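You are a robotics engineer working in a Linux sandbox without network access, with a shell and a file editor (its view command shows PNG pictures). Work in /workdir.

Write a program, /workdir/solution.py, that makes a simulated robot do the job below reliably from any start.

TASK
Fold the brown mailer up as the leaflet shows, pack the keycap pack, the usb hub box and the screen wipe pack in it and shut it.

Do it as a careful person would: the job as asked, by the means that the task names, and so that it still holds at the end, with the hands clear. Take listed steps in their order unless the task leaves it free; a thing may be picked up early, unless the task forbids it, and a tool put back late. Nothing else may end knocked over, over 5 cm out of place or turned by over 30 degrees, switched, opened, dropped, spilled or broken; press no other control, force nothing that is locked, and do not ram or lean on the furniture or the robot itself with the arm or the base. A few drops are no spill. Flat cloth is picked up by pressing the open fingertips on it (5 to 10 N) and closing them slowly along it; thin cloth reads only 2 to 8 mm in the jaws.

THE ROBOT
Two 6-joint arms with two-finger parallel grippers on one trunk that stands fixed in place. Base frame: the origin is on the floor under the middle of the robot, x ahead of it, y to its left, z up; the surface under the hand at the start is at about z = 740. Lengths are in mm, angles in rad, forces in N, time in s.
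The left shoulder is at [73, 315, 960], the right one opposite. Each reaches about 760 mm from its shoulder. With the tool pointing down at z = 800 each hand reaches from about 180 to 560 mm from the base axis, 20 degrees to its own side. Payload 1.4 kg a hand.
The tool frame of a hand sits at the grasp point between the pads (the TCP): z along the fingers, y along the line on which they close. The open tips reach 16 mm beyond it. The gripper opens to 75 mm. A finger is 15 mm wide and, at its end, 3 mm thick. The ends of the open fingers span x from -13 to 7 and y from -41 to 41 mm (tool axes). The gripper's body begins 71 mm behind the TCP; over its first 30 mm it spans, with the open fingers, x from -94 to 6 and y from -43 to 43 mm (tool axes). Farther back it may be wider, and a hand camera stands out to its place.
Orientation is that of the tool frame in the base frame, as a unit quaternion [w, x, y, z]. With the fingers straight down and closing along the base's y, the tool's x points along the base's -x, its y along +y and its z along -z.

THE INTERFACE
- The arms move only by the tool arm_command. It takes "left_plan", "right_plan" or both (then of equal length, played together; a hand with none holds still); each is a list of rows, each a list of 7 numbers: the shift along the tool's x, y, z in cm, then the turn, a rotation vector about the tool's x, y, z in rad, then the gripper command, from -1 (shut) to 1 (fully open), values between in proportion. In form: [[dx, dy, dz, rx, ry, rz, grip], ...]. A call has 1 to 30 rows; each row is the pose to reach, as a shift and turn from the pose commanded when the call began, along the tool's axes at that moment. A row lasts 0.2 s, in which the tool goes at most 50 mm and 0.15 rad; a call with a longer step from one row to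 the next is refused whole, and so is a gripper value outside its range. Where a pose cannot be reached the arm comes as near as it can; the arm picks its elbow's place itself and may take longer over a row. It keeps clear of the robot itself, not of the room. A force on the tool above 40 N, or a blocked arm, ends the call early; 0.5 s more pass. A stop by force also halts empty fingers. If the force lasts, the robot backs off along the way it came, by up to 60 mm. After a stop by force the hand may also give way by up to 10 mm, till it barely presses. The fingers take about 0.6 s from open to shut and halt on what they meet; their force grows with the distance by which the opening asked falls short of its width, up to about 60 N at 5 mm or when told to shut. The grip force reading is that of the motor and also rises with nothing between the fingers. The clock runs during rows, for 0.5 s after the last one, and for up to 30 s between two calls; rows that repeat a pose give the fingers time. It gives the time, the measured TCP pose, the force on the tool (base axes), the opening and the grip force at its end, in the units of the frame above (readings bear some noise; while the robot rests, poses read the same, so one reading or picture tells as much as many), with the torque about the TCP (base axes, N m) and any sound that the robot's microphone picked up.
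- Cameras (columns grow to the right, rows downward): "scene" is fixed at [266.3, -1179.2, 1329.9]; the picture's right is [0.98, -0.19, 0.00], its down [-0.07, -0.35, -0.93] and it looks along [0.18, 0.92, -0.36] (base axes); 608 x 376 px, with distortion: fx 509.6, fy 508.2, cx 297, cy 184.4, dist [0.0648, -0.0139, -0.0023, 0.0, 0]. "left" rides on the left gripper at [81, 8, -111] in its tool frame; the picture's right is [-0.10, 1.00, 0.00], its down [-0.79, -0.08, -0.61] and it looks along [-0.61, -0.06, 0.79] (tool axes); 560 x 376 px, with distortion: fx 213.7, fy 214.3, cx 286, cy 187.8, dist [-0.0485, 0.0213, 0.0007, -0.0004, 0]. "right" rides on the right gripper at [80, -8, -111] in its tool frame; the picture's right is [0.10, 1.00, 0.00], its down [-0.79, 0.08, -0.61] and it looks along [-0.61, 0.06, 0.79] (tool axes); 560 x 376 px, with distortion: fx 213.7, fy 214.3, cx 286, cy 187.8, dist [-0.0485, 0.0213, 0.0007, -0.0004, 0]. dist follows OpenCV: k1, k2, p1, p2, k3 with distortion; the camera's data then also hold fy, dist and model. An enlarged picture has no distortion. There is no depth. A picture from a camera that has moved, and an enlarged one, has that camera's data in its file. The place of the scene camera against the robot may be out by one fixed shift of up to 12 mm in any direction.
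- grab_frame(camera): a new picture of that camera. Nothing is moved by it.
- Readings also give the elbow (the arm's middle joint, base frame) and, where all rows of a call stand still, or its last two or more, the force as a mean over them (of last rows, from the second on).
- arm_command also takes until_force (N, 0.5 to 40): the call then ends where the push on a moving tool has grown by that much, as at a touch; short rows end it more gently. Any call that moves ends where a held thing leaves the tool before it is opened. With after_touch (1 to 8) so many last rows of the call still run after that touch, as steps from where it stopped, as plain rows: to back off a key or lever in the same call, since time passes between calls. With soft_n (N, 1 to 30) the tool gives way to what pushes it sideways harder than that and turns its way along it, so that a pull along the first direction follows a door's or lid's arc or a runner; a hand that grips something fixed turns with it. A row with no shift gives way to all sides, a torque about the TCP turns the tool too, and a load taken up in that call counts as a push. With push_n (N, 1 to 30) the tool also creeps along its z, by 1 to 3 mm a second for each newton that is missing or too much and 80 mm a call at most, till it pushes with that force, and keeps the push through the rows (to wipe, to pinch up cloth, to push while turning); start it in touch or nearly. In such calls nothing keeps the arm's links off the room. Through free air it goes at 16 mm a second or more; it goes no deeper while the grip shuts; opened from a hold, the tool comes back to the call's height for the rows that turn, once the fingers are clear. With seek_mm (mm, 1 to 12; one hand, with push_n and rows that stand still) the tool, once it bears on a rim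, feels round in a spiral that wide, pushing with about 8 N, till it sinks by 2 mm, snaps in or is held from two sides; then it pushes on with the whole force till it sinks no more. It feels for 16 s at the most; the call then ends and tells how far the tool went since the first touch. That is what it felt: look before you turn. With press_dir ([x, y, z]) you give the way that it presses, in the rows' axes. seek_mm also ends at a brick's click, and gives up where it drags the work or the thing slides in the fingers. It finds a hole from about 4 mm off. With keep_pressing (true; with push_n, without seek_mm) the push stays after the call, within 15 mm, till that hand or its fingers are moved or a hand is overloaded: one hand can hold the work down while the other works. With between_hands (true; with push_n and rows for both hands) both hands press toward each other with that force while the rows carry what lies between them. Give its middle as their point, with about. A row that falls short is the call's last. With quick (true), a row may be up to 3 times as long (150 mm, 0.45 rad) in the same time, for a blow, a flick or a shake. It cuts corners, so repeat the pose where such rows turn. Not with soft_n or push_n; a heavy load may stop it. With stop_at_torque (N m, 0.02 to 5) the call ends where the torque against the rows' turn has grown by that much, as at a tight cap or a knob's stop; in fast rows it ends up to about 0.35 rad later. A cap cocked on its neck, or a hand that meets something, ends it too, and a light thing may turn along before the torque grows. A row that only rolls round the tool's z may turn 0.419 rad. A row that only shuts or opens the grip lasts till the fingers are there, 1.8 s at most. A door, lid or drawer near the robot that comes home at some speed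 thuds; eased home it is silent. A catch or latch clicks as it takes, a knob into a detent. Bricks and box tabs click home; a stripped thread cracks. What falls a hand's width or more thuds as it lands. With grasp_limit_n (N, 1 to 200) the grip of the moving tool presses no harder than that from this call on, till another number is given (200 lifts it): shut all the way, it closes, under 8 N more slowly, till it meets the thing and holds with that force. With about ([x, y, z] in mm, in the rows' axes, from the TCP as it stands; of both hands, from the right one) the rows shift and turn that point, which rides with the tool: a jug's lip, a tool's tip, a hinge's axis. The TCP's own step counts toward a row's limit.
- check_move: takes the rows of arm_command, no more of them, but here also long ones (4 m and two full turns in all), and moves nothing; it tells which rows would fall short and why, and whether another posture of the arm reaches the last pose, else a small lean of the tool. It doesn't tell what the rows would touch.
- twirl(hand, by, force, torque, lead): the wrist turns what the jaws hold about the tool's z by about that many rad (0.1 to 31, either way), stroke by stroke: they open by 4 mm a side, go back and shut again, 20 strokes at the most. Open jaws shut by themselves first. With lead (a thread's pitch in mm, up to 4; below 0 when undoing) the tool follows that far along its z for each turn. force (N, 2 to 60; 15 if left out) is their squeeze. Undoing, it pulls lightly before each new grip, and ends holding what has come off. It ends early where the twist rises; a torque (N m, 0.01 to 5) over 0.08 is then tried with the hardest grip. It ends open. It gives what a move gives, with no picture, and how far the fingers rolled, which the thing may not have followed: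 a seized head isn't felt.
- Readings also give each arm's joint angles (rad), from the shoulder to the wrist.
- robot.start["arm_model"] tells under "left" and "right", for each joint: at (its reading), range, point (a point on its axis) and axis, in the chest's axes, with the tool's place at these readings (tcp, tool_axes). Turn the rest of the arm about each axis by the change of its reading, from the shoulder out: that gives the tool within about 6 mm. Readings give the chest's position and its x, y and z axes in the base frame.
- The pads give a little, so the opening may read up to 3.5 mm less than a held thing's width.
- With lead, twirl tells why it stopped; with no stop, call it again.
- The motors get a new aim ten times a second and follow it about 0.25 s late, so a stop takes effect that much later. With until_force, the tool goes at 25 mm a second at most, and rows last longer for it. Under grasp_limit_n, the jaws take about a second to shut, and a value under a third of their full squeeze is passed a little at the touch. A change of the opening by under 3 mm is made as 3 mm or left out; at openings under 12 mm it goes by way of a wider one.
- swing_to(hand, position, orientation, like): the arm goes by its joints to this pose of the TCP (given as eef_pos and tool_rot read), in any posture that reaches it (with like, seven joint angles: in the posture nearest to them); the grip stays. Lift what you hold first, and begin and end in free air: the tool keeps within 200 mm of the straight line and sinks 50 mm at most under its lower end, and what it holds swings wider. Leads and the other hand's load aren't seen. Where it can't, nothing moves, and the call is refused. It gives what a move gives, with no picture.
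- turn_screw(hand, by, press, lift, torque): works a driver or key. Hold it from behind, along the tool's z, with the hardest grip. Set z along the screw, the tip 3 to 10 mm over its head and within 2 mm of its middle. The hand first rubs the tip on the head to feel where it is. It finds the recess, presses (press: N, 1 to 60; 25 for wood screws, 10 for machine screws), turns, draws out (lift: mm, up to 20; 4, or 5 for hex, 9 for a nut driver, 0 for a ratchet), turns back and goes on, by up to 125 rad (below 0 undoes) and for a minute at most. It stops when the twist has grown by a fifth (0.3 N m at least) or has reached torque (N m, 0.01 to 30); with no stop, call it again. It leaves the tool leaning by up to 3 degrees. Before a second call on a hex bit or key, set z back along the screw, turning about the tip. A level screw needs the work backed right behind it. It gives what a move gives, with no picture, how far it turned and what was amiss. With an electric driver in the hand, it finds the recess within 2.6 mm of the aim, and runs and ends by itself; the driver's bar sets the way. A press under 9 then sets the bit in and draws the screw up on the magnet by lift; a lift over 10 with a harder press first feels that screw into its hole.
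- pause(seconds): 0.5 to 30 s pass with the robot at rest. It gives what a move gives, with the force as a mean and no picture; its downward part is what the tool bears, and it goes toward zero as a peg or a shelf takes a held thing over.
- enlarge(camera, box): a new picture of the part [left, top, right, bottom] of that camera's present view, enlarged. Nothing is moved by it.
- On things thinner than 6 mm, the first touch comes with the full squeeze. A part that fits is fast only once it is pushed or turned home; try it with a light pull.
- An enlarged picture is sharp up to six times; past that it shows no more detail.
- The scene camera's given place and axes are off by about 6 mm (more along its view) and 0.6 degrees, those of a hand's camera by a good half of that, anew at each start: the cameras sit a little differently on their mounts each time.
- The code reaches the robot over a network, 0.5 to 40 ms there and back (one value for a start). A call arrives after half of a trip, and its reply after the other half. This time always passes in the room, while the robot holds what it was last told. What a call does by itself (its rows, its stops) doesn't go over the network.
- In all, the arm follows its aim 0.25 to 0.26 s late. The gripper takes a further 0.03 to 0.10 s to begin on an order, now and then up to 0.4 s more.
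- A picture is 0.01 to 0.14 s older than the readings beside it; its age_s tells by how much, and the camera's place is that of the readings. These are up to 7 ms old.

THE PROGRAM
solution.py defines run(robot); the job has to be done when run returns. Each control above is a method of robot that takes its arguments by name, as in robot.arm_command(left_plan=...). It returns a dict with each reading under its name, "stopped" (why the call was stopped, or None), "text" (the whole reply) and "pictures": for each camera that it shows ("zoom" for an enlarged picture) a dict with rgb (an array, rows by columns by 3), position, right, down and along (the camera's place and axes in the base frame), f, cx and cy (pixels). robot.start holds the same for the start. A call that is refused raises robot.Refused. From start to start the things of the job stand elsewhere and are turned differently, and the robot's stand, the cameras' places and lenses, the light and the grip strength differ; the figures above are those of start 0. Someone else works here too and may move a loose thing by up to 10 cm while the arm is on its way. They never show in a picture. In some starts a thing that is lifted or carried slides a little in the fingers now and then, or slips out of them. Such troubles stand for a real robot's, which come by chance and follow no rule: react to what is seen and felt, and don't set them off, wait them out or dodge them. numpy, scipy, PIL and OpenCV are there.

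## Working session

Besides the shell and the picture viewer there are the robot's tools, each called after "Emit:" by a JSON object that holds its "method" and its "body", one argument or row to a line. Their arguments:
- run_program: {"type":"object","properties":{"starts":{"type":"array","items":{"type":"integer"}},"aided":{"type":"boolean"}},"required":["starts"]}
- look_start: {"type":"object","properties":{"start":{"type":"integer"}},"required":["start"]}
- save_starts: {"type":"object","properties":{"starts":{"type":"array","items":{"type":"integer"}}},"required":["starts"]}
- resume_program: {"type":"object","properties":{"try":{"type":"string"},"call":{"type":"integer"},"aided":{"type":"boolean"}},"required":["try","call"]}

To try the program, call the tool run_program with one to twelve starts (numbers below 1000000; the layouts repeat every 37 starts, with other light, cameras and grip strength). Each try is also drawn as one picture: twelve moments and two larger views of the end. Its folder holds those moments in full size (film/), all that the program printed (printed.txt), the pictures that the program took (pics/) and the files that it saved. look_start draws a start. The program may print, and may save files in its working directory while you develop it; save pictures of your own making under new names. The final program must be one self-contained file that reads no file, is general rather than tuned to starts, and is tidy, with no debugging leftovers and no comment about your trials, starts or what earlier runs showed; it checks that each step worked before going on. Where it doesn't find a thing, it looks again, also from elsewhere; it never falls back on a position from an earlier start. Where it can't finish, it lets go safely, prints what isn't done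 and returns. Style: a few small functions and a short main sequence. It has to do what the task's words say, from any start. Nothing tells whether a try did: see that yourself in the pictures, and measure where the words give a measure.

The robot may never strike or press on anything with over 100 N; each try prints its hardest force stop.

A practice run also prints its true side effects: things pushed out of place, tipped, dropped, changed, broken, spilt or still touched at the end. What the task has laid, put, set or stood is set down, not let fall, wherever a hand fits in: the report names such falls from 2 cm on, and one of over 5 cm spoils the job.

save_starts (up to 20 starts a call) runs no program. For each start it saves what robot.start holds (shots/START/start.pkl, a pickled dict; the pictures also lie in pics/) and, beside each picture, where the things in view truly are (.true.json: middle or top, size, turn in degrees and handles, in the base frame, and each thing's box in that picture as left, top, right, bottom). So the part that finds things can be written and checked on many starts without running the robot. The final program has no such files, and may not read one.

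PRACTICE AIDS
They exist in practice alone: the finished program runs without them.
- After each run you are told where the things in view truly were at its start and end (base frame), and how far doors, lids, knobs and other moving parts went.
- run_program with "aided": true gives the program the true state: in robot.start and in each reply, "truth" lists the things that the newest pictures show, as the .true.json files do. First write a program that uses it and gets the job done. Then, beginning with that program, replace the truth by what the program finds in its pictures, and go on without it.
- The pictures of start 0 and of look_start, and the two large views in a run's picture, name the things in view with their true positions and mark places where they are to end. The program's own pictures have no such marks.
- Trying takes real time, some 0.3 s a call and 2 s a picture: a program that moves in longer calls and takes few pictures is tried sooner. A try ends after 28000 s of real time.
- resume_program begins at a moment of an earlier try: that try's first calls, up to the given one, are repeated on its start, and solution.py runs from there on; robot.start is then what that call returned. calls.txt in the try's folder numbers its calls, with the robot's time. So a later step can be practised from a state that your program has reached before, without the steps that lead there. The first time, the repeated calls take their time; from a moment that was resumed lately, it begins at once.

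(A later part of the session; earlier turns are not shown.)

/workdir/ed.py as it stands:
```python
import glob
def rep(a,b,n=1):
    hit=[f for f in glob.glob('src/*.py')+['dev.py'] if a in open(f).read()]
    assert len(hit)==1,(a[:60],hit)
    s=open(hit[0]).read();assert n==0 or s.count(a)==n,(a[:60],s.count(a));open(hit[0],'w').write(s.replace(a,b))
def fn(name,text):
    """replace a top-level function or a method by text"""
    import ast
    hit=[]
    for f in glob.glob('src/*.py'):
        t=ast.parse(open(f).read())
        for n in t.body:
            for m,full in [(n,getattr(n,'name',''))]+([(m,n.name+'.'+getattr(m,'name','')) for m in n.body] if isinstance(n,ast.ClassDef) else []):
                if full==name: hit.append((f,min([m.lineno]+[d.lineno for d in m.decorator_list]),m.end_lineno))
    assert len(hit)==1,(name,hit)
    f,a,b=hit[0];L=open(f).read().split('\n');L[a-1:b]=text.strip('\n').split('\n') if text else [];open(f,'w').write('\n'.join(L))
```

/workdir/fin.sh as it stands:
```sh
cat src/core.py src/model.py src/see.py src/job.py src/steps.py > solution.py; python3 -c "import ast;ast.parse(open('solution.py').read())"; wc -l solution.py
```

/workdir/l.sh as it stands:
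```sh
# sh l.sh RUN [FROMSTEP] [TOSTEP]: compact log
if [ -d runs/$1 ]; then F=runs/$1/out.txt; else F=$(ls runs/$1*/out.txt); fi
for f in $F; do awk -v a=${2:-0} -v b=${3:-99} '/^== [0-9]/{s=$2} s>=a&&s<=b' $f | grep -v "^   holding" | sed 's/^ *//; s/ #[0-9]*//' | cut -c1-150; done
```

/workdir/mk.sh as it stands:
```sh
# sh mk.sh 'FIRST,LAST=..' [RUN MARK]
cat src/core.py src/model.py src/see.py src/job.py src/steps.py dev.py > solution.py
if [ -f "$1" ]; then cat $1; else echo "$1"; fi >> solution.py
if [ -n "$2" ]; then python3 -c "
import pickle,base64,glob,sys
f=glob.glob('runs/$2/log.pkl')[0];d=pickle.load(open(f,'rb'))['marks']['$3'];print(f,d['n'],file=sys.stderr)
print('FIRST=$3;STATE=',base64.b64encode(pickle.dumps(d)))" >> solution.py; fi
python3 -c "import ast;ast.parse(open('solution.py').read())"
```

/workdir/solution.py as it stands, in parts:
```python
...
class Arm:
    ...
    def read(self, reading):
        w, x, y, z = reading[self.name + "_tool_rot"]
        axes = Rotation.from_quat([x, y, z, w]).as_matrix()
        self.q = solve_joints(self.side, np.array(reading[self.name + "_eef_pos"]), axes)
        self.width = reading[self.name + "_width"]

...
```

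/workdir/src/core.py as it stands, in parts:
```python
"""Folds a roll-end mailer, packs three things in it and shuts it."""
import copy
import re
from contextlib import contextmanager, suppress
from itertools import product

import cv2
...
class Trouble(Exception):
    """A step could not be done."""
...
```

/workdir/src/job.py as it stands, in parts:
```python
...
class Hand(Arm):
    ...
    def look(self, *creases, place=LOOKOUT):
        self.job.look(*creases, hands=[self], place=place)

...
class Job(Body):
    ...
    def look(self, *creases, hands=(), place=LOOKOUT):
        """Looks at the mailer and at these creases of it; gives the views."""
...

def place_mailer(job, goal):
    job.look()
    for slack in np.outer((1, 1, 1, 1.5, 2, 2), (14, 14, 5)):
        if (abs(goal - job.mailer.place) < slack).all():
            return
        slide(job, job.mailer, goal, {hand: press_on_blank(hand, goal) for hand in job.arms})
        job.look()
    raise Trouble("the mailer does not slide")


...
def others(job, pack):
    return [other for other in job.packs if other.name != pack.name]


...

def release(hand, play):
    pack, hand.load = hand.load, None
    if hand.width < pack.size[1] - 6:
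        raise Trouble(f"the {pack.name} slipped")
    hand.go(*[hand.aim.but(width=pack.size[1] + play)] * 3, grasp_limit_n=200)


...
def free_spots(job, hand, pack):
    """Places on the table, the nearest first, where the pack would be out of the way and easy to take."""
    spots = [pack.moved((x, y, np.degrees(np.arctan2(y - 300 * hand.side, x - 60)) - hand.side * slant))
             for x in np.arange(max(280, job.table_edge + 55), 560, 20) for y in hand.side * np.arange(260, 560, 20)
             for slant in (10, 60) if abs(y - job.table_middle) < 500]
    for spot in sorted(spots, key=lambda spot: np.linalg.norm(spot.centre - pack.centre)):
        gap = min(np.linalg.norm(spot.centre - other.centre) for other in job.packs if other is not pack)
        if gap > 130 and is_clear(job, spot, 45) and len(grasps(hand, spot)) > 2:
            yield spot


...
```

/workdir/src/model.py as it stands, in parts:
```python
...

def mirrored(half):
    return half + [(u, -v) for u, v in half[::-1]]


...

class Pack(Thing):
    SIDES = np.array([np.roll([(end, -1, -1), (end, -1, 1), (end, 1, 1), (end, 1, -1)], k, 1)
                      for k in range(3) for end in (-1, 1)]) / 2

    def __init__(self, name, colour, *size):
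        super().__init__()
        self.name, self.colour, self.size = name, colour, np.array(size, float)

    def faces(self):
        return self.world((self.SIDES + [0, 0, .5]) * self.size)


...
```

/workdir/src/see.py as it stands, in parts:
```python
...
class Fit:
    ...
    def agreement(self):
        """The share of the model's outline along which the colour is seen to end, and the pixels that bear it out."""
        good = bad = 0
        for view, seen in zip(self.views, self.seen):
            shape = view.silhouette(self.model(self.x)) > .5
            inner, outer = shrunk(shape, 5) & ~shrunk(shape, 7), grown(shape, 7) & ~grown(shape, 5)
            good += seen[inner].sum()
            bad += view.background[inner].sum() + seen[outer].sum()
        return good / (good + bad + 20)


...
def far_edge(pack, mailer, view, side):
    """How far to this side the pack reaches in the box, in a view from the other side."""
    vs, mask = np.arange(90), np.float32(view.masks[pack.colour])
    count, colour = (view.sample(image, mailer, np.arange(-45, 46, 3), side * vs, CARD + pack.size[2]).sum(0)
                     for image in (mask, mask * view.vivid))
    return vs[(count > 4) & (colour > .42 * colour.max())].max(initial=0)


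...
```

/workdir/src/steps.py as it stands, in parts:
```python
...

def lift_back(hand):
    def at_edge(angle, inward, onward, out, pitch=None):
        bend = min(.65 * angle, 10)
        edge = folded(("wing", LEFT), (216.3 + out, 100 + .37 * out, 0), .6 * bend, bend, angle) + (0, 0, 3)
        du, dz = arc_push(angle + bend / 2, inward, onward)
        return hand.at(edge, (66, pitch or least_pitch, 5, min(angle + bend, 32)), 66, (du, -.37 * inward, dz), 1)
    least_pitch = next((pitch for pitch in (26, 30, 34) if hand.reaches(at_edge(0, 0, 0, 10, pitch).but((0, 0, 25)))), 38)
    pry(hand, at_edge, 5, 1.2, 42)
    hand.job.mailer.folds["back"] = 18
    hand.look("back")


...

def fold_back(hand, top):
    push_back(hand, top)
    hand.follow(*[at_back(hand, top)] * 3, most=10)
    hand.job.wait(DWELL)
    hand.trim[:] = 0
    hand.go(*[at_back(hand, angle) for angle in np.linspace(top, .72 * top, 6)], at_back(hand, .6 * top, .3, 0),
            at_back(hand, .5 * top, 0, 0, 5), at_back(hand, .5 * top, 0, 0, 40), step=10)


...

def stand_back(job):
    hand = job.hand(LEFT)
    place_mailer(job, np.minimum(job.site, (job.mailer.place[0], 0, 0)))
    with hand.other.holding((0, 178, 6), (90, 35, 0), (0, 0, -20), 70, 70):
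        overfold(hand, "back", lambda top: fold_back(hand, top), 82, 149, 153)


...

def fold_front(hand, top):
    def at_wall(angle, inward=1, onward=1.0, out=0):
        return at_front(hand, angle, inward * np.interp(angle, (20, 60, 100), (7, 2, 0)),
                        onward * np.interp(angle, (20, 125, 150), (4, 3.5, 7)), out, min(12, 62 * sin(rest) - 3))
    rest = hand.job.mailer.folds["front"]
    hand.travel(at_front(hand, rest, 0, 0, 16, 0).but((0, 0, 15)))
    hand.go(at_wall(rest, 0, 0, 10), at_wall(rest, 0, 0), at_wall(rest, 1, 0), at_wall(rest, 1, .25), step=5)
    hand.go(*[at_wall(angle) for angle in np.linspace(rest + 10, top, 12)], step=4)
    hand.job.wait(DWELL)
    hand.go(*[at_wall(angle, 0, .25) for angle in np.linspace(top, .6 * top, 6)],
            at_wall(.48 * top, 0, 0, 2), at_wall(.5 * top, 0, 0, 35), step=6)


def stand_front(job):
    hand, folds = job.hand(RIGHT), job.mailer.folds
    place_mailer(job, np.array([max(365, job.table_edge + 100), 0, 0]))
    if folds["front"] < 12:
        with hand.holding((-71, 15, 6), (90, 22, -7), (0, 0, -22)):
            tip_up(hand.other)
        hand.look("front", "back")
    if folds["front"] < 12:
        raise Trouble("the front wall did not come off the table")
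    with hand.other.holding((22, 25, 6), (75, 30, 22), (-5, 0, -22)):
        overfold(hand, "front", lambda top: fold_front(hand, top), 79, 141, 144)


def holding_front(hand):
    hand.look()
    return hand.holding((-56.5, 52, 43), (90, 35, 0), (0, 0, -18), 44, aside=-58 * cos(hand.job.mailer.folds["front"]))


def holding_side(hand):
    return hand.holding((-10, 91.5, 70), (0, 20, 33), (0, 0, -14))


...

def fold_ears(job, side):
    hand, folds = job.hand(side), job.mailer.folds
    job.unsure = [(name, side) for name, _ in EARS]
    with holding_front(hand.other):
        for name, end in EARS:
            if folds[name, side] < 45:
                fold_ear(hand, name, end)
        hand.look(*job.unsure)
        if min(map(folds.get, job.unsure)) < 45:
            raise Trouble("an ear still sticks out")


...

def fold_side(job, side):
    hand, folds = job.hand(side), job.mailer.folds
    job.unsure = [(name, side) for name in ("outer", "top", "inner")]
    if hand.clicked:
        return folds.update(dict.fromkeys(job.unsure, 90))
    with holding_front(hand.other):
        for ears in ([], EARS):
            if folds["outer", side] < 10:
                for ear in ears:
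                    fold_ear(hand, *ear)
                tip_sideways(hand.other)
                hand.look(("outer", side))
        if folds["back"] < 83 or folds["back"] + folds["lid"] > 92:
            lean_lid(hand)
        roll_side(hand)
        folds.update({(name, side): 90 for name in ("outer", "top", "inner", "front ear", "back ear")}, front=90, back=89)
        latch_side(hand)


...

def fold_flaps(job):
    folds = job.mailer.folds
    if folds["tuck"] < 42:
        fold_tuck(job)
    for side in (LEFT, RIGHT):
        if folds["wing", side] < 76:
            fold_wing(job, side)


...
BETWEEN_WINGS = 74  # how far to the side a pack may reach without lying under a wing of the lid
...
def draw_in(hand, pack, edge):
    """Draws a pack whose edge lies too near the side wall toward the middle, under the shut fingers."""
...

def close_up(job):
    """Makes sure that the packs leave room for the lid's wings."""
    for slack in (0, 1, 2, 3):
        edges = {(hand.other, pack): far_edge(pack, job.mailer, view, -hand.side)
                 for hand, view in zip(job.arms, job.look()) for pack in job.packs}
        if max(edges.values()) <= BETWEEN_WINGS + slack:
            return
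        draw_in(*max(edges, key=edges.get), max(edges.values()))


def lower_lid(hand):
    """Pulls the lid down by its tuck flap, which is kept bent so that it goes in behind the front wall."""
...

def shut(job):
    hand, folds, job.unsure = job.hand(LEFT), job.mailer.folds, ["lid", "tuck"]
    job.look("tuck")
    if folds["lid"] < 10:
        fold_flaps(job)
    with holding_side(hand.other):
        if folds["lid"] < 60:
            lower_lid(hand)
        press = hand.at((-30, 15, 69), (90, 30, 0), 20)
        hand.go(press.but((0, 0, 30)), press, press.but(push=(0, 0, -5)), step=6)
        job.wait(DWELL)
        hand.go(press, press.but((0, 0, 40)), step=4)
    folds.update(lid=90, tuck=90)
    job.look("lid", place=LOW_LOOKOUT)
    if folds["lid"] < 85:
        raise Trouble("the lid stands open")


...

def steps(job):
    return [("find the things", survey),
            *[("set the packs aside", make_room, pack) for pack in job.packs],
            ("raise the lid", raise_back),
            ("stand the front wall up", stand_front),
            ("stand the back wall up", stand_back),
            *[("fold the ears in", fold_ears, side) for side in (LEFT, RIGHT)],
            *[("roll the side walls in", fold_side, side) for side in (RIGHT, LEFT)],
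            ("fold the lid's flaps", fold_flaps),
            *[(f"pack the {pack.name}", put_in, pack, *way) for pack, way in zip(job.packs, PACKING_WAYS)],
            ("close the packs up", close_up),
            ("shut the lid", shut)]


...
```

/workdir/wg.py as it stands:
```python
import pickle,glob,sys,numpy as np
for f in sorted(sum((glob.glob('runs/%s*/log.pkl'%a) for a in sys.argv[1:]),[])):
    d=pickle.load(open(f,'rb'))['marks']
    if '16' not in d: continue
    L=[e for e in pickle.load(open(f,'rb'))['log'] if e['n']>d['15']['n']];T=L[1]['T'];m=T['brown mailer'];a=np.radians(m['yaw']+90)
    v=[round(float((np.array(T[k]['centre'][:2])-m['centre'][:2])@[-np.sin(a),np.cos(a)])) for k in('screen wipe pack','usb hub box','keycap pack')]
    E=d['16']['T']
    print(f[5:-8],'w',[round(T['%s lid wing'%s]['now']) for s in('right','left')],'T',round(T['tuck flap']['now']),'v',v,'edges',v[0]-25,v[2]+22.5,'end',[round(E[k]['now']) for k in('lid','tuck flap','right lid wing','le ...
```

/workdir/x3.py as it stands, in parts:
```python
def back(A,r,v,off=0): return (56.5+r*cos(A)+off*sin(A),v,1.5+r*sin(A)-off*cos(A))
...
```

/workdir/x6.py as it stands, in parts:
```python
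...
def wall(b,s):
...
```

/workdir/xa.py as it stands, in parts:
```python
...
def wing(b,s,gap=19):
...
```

Emit:
{"method": "resume_program", "body": {
  "try": "102_start32",
  "call": 441,
  "aided": true
}}

```text
start 32: the program ran to its end; ended at 1436 s after 401 calls; force stops 0; side effects: pk wipes was dropped, not set down; screen wipe pack was let fall 8 cm into its place; picture: runs/105_start32/film.png
truly, at the start (base frame, mm): brown mailer middle [426.0, -71.0, 741.0], turned -68.0 degrees; keycap pack middle [303.0, 219.0, 749.0], turned -98.0 degrees; brown mailer inside top [429.0, -70.0, 743.0], turned -68.0 degrees; usb hub box middle [566.0, 328.0, 749.0], turned 76.0 degrees; screen wipe pack middle [400.0, -458.0, 748.0], turned -153.0 degrees; brown mailer right front ear middle [389.0, -210.0, 741.0], turned to -0.0 degrees (shut 90.0, open 0.0); brown mailer front wall middle [344.0, -104.0, 741.0], turned to 0.0 degrees (shut 90.0, open 0.0); brown mailer right outer wall middle [473.0, -187.0, 741.0], turned to -0.0 degrees (shut 90.0, open 0.0); brown mailer right wall top middle [486.0, -219.0, 741.0], turned to 0.0 degrees (shut 90.0, open 0.0); brown mailer left inner wall middle [352.0, 109.0, 741.0], turned to 0.0 degrees (shut 90.0, open 0.0); brown mailer right inner wall middle [499.0, -251.0, 741.0], turned to 0.0 degrees (shut 90.0, open 0.0); brown mailer left wall top middle [365.0, 77.0, 741.0], turned to 0.0 degrees (shut 90.0, open 0.0); brown mailer left front ear middle [302.0, 2.0, 741.0], turned to -0.0 degrees (shut 90.0, open 0.0); brown mailer right back ear middle [549.0, -145.0, 741.0], turned to 0.0 degrees (shut 90.0, open 0.0); brown mailer left outer wall middle [378.0, 45.0, 741.0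], turned to -0.0 degrees (shut 90.0, open 0.0); brown mailer back wall middle [507.0, -38.0, 741.0], turned to -0.0 degrees (shut 90.0, open 0.0)
truly, at the end (base frame, mm): brown mailer middle [440.0, 105.0, 741.0], turned -140.0 degrees; keycap pack middle [472.0, 92.0, 778.0], turned 130.0 degrees; brown mailer inside top [443.0, 102.0, 743.0], turned -140.0 degrees; usb hub box middle [447.0, 147.0, 784.0], turned -50.0 degrees; screen wipe pack middle [421.0, 67.0, 751.0], turned -52.0 degrees; brown mailer right lid wing middle [386.0, 43.0, 845.0], turned to 90.6 degrees (shut 90.0, open 0.0); brown mailer tuck flap middle [432.0, 115.0, 889.0], turned to 97.9 degrees (shut 90.0, open 0.0); brown mailer right wall top middle [371.0, 47.0, 804.0], turned to 92.4 degrees (shut 90.0, open 0.0); brown mailer lid middle [462.0, 79.0, 855.0], turned to 25.0 degrees (shut 90.0, open 0.0); brown mailer right outer wall middle [368.0, 45.0, 773.0], turned to 89.6 degrees (shut 90.0, open 0.0); brown mailer right inner wall middle [374.0, 50.0, 773.0], turned to 86.9 degrees (shut 90.0, open 0.0); brown mailer right front ear middle [351.0, 72.0, 772.0], turned to 89.5 degrees (shut 90.0, open 0.0); brown mailer front wall middle [404.0, 149.0, 773.0], turned to 89.4 degrees (shut 90.0, open 0.0); brown mailer back wall middle [477.0, 62.0, 773.0], turned to 89.5 degrees (shut 90.0, open 0.0); brown mailer left lid wing middle [511.0, 148.0, 845.0], turned to 91.0 degrees (shut 90.0, open 0.0); brown mailer left wall top middle [509.0, 163.0, 805.0], turned to 90.1 degrees (shut 90.0, open 0.0)
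truly, parts that move: brown mailer right front ear turns from 90 (shut) to 0 (open) degrees: -0 at the start, -0 to 90.1 on the way, 89.5 at the end; brown mailer front wall turns from 90 (shut) to 0 (open) degrees: 0 at the start, 0 to 89.4 on the way, 89.4 at the end; brown mailer right outer wall turns from 90 (shut) to 0 (open) degrees: -0 at the start, -0 to 90.4 on the way, 89.6 at the end; brown mailer right wall top turns from 90 (shut) to 0 (open) degrees: 0 at the start, 0 to 93.5 on the way, 92.4 at the end; brown mailer left inner wall turns from 90 (shut) to 0 (open) degrees: 0 at the start, 0 to 89.3 on the way, 89.3 at the end; brown mailer right inner wall turns from 90 (shut) to 0 (open) degrees: 0 at the start, 0 to 89.3 on the way, 86.9 at the end; brown mailer left wall top turns from 90 (shut) to 0 (open) degrees: 0 at the start, 0 to 90.3 on the way, 90.1 at the end; brown mailer left front ear turns from 90 (shut) to 0 (open) degrees: -0 at the start, -0 to 89.5 on the way, 89.5 at the end
```

```bash
cd /workdir && sh l.sh 105 12 16 | grep -v "^let_go\|^look\|^take\|^wait" | cut -c1-130 | head -70
```

```text
== 12 pack the screen wipe pack call 441 t=838
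locate screen True [396 -450 26] err[-0.9 -1.  -0.5]
locate screen True [396 -449 26] err[-0.8 -0.5 -0.5]
put_in L[-12 93 66]e[-2 2 -4]w0 R[6 -452 49]e[2 0 -1]w49 scr[7 -453 48]26/0
put_in R[-50 -26 100]e[-7 -1 -8]w49 rfe=90 ro=90 scr[-48 -26 101]1/11
put_in R[-50 -28 99]e[-7 -2 -9]w58 scr[14 -34 11]0/180
put_in R[-50 -28 99]e[-7 -2 -9]w0
== RETRY Trouble('injected') ['put_in:1333']
== 13 pack the usb hub box call 485 t=903
locate usb hu True [570 334 77] err[-2.  -1.2  1.4]
locate usb hu True [571 335 77] err[-1.6 -0.6  1.4]
locate usb hu True [570 333 76] err[-1.9 -2.   1.2]
put_in L[179 328 48]e[1 0 -2]w39 R[-10 -91 67]e[0 0 -3]w0 usb[180 331 46]76/0
put_in L[-46 43 111]e[-2 -3 -2]w39 usb[-43 42 109]-1/3
put_in L[-46 46 111]e[-2 0 -1]w48 usb[-37 43 47]0/62
put_in L[-46 46 111]e[-2 1 -1]w0
== RETRY Trouble('injected') ['put_in:1333']
== 14 pack the keycap pack call 531 t=968
locate keycap True [301 320 -55] err[-0.8 -0.3  0.1]
locate keycap True [301 319 -55] err[-0.8 -1.2  0.1]
put_in L[-82 319 51]e[6 2 1]w44 R[-9 -92 67]e[1 0 -3]w0 key[-82 320 51]-55/1
put_in L[-36 37 102]e[-5 -5 3]w44 usb[-36 42 47]1/63 key[-36 34 103]-1/14
put_in L[-37 36 103]e[-5 -6 4]w53 usb[-36 42 47]1/61 key[28 35 38]1/121
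put_in L[-37 36 103]e[-5 -6 4]w0 usb[-36 42 47]1/60
== RETRY Trouble('injected') ['put_in:1333']
== 15 close the packs up call 574 t=1029
draw_in L[-44 43 113]e[-1 0 -1]w0 R[-10 -92 67]e[1 -1 -3]w0 M[-1 -1 0]
draw_in L[3 65 31]e[-1 1 -1]w0 R[-10 -92 67]e[2 -1 -3]w0 usb[-36 43 46]0/60 key[27 35 38]0/122
draw_in L[5 62 22]e[1 -2 -2]w0 usb[-37 43 46]0/60 key[27 35 38]0/121
draw_in L[2 41 18]e[-2 -4 -6]w0 usb[-34 42 46]-7/59 key[28 35 38]0/121
draw_in L[-55 25 125]e[1 -1 -1]w0
draw_in L[-43 43 114]e[-1 0 0]w0 R[-9 -91 67]e[1 -1 -3]w0 M[-1 0 1]
draw_in L[4 65 31]e[0 1 -1]w0 R[-9 -91 67]e[2 -1 -3]w0
draw_in L[5 62 22]e[1 -2 -2]w0 usb[-34 42 46]-5/59
draw_in L[3 39 18]e[-1 -6 -6]w0 usb[-33 38 46]-6/59 key[28 34 38]1/120
draw_in L[-56 23 125]e[0 -2 -2]w0
draw_in L[-43 42 113]e[-1 0 -1]w0 R[-9 -92 67]e[2 -2 -3]w0 M[-2 0 1]
draw_in L[3 66 31]e[-1 2 -1]w0
draw_in L[6 62 21]e[2 -2 -3]w0 F=88 usb[-35 38 46]-7/59 key[27 33 38]0/120
draw_in L[3 41 17]e[-1 -4 -7]w0 F=89 usb[-34 35 46]-8/59 key[28 17 38]7/115
draw_in L[-54 22 127]e[2 -3 0]w0 scr[13 -35 11]0/180 usb[-34 34 46]-7/59 key[28 15 39]8/115
draw_in L[-43 43 114]e[-1 0 0]w0 R[-9 -91 67]e[2 0 -3]w0 M[-1 0 1]
draw_in L[3 65 31]e[-1 1 -1]w0 R[-9 -91 67]e[1 0 -3]w0
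draw_in L[6 60 22]e[2 -4 -2]w0
draw_in L[4 39 18]e[0 -6 -6]w0 usb[-33 31 46]-7/58
draw_in L[-54 23 126]e[2 -2 0]w0 R[-9 -91 67]e[2 0 -3]w0 scr[14 -35 11]1/180 key[29 14 39]8/115
== 16 shut the lid call 649 t=1155
lower_lid L[105 15 214]e[0 0 -5]w46 R[-7 -91 67]e[1 0 -3]w0 M[0 0 1]
lower_lid L[-23 11 98]e[12 -4 15]w45f10 Lid=52 T=125 usb[-31 30 44]2/53 key[26 14 39]7/112
lower_lid L[-15 4 98]e[30 -11 25]w49f10 Lid=55 T=120 usb[-30 30 44]1/52 key[27 15 39]5/112
lower_lid L[-19 7 111]e[26 -8 13]w49 Lid=47 T=108 key[26 15 39]4/112
shut L[-10 7 110]e[20 -8 41]w23f27 R[-7 -91 67]e[2 0 -3]w0 M[-1 1 1] B=84 Lid=54 T=141 usb[-31 30 44]2/52 key[32 16 37]2/123
shut L[-7 7 126]e[23 -8 17]w20 R[-7 -90 67]e[2 0 -3]w0 B=90 Lid=42 rt=91 T=143 usb[-30 30 44]2/52 key[30 16 38]2/118
== RETRY Trouble('the lid stands open') ['shut:1401']
lower_lid L[-13 15 171]e[-1 0 1]w46 R[-14 -93 65]e[-3 -2 -5]w0 M[-1 1 0] usb[-29 31 44]-1/51
lower_lid L[-26 14 98]e[5 -1 5]w44 Lid=54 T=122 usb[-29 31 44]-0/52 key[29 14 38]-0/119
== RETRY Trouble('the left arm does not reach') ['shut:1393', 'lower_lid:1379', 'follow:672', 'follow:285', 'eased:227']
lower_lid L[-18 17 166]e[-3 2 2]w46 R[-10 -95 65]e[1 -2 -5]w0 M[-1 -1 0] key[30 14 38]-0/119
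lower_lid L[-30 14 94]e[1 -1 2]w46 R[-4 -93 65]e[7 0 -5]w0 M[45 -19 -28] B=89 Lid=32 T=99 scr[43 -55 11]-28/180 usb[37 25 44]-28/5
== RETRY Trouble('the left arm does not reach') ['shut:1393', 'lower_lid:1379', 'follow:672', 'follow:285', 'eased:227']
lower_lid L[-14 13 168]e[-1 -2 1]w46 R[-11 -93 63]e[0 -1 -7]w0 M[-1 -2 -1]
lower_lid L[-38 15 79]e[-3 0 -3]w46 R[-6 -93 61]e[5 -1 -9]w0 M[28 -42 -26] Lid=32 ri=87 rw=93 rt=94 T=98 scr[43 -65 11]-27/180 usb
lower_lid L[-43 16 67]e[2 1 -6]w50
lower_lid L[-45 15 96]e[1 0 -2]w50
shut L[-38 13 58]e[-8 -2 -11]w20 R[-6 -93 61]e[6 -1 -9]w0
shut L[-31 15 107]e[-1 0 -2]w20 usb[33 17 44]-26/51
== RETRY Trouble('the lid stands open') ['shut:1401']
lower_lid L[-143 68 200]e[0 0 0]w0 R[-11 -93 65]e[1 -3 -5]w0 M[-1 2 0]
== RETRY Trouble('the left arm does not reach') ['shut:1393', 'lower_lid:1378', 'travel:669', 'travel:279', 'eased:227']
lower_lid R[-12 -94 64]e[-1 -2 -6]w0 M[-2 1 0]
```

```bash
cd /workdir; sh fin.sh; python3 -m pyflakes solution.py 2>&1 | head; python3 - <<'E'
import ast,re
s=open('solution.py').read();t=ast.parse(s)
names=[]
for n in ast.walk(t):
    if isinstance(n,(ast.FunctionDef,ast.ClassDef)): names.append(n.name)
for n in t.body:
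    if isinstance(n,ast.Assign): names+=[x.id for tg in n.targets for x in ast.walk(tg) if isinstance(x,ast.Name)]
print('unused',[n for n in set(names) if len(re.findall(r'\b'+n+r'\b',s))<2])
print('nodoc',[n.name for n in t.body if isinstance(n,(ast.FunctionDef,ast.ClassDef)) and not ast.get_docstring(n)])
print('long',[(n.name,n.end_lineno-n.lineno+1) for n in ast.walk(t) if isinstance(n,ast.FunctionDef) and n.end_lineno-n.lineno>=20])
print(max(map(len,s.split('\n'))),sum(len(l)>125 for l in s.split('\n')))
print([l.strip() for l in s.split('\n') if '#' in l and '-----' not in l])
E
```

```text
1479 solution.py
python3.13: No module named pyflakes
unused ['run']
nodoc ['sin', 'cos', 'rotation', 'rotvec', 'about_z', 'unit', 'mirrored', 'Pack', 'grown', 'shrunk', 'place_mailer', 'others', 'release', 'lift_back', 'fold_back', 'stand_back', 'fold_front', 'stand_front', 'holding_front', 'holding_side', 'fold_ears', 'fold_side', 'fold_flaps', 'shut', 'steps', 'run']
long [('die_cut', 24), ('latch_side', 21), ('fold_wing', 23), ('let_go', 21), ('play', 22), ('holding', 23)]
130 8
['STIFFNESS = np.array([80, 80, 80, 10, 10, 10.0])  # N m / rad', 'FRICTION = np.array([7.7, 11.5, 18, 21, 18, 15]) / 1000  # rad by which a joint trails its command', 'LOAD_FRICTION = np.array([0, 2, 0, 7, 0, 0]) / 1000  # and for each N m that it bears', "CAMERA = np.array([90, 0, -122])  # the back of a hand's camera in the tool frame", "TRUNK = 180.0  # how far ahead a hand's hull must stay to clear the robot's own platform", '# Mean and spread (mm, mrad) of the terms by which a hand differs from its readings, as in error_terms.', '(-2, 8), (0, 8), (-7, 4), (0, 35), (12, 30), (0, 35),  # joint zeros', '(-3, .2), (-1.6, .5), (-.5, .2), (-2.7, 1.4), (-2.2, 1.7), (-2.8, 2.7),  # backlash', '(-1.3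, 1), (0, 1.3), (6.7, 1), (3.2, 1), (0, 1), (-.6, 1),  # joint scales', '(1.5, .3), (0, .3), (6.4, 1.5), (6.7, 1.8), (1.7, .1), (1.7, .1),  # bending and play under weight', '(0, 12), (-1, 10), (-2.7, 2), (0, 3), (-15.5, 7),  # seat of the shoulder', '(-1.8, .3), (0, .3), (-1.4, .5), (0, 2.5), (-2, 1),  # seat of the hand', '(-2.5, .1), (-2.7, .1), (-.8, .1)])  # link lengths', 'BENCH = Thing(360, 0, 0)  # where both hands reach best', 'end = 1.15  # the fingertips slip a little', 'BESIDE_BOX = 135  # how far to the side fingers and camera are clear of the folded box', 'PACKING_PITCHES = (33, 38, 27, 44)  # with which a hand gets in under the open lid', 'SPRING_BACK = .58  # the share of its deepest fold that a crease keeps, about', 'DWELL = 12  # seconds for which a fold is held so that it sets', '# v, z, roll, opening and push of the inner finger as it takes a side wall over and down', '# angles of the lid and of its tuck flap, and the push on the flap and along it, as the lid comes down', "hand.other.lean_wall(3 + .4 * tries)  # else the top of the double wall lands on the front wall's edge", 'BETWEEN_WINGS = 74  # how far to the side a pack may reach without lying under a wing of the lid']
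```

```bash
cd /workdir && cat > e.py <<'E'
from ed import *
rep('''"""Folds a roll-end mailer, packs three things in it and shuts it."""''','''"""Folds a roll-end mailer, packs three things in it and shuts it.

Places on the mailer are given in its own frame: u from the middle of its base toward the lid, v to the side, z up (mm).
Angles of creases and of the tool are in degrees. The joints are soft, so a push is made by commanding them past the
touch. Mostly one hand holds the mailer while the other works; `steps` at the end lists the job.
"""''')
def doc(sig,text): rep(sig+'\n',sig+'\n    """'+text+'"""\n')
doc('def mirrored(half):','A whole outline from its left half.')
doc('class Pack(Thing):','A small box, known by its colour and size.')
doc('def place_mailer(job, goal):','Slides the mailer till it is seen to stand at the goal.')
doc('def release(hand, play):','Opens the fingers by `play` more than the held pack is wide.')
doc('def lift_back(hand):',"Pries the lid, and the back wall with it, off the table by the edge of its wing.")
doc('def fold_back(hand, top):','Folds the back wall to this angle, lets the crease set and eases it back.')
doc('def stand_back(job):','Folds the back wall till it stays upright.')
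doc('def fold_front(hand, top):','Folds the front wall to this angle, lets the crease set and eases it back.')
doc('def stand_front(job):','Folds the front wall till it stays upright.')
doc('def holding_front(hand):','Holds the mailer by pinching its front wall.')
doc('def holding_side(hand):','Holds the box by pressing on its finished side wall.')
doc('def fold_ears(job, side):','Folds both ears of one side in.')
doc('def fold_side(job, side):','Makes one double side wall.')
doc('def fold_flaps(job):',"Folds those of the lid's three flaps that do not stand folded yet.")
doc('def shut(job):','Brings the lid down, presses it home and sees that it stays there.')
doc('def steps(job):','The job in order: what each step does, its function and its arguments.')
fn('close_up','''
def close_up(job):
    """Makes sure that the packs leave room for the lid's wings."""
    for slack in (0, 1, 2, 3, 6):
        edges = {(hand.other, pack): far_edge(pack, job.mailer, view, -hand.side)
                 for hand, view in zip(job.arms, job.look()) for pack in job.packs}
        if max(edges.values()) <= BETWEEN_WINGS + slack:
            return
        draw_in(*max(edges, key=edges.get), max(edges.values()))
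    raise Trouble("a pack lies in the way of the lid")
''')
rep('''"""The share of the model's outline along which the colour is seen to end, and the pixels that bear it out."""''','''"""The share of the model's outline along which the colour is seen to end."""''')
rep("for other in job.packs if other is not pack)","for other in others(job, pack))")
E
python3 e.py && sed -i "s/'16' not in d/'17' not in d/; s/E=d\['16'\]/E=d['17']/; s/e\['n'\]>d\['15'\]/e['n']>d['16']/" wg.py && sh mk.sh 'LAST=16' && cp -r src old/v7
```

```text
(no output)
```

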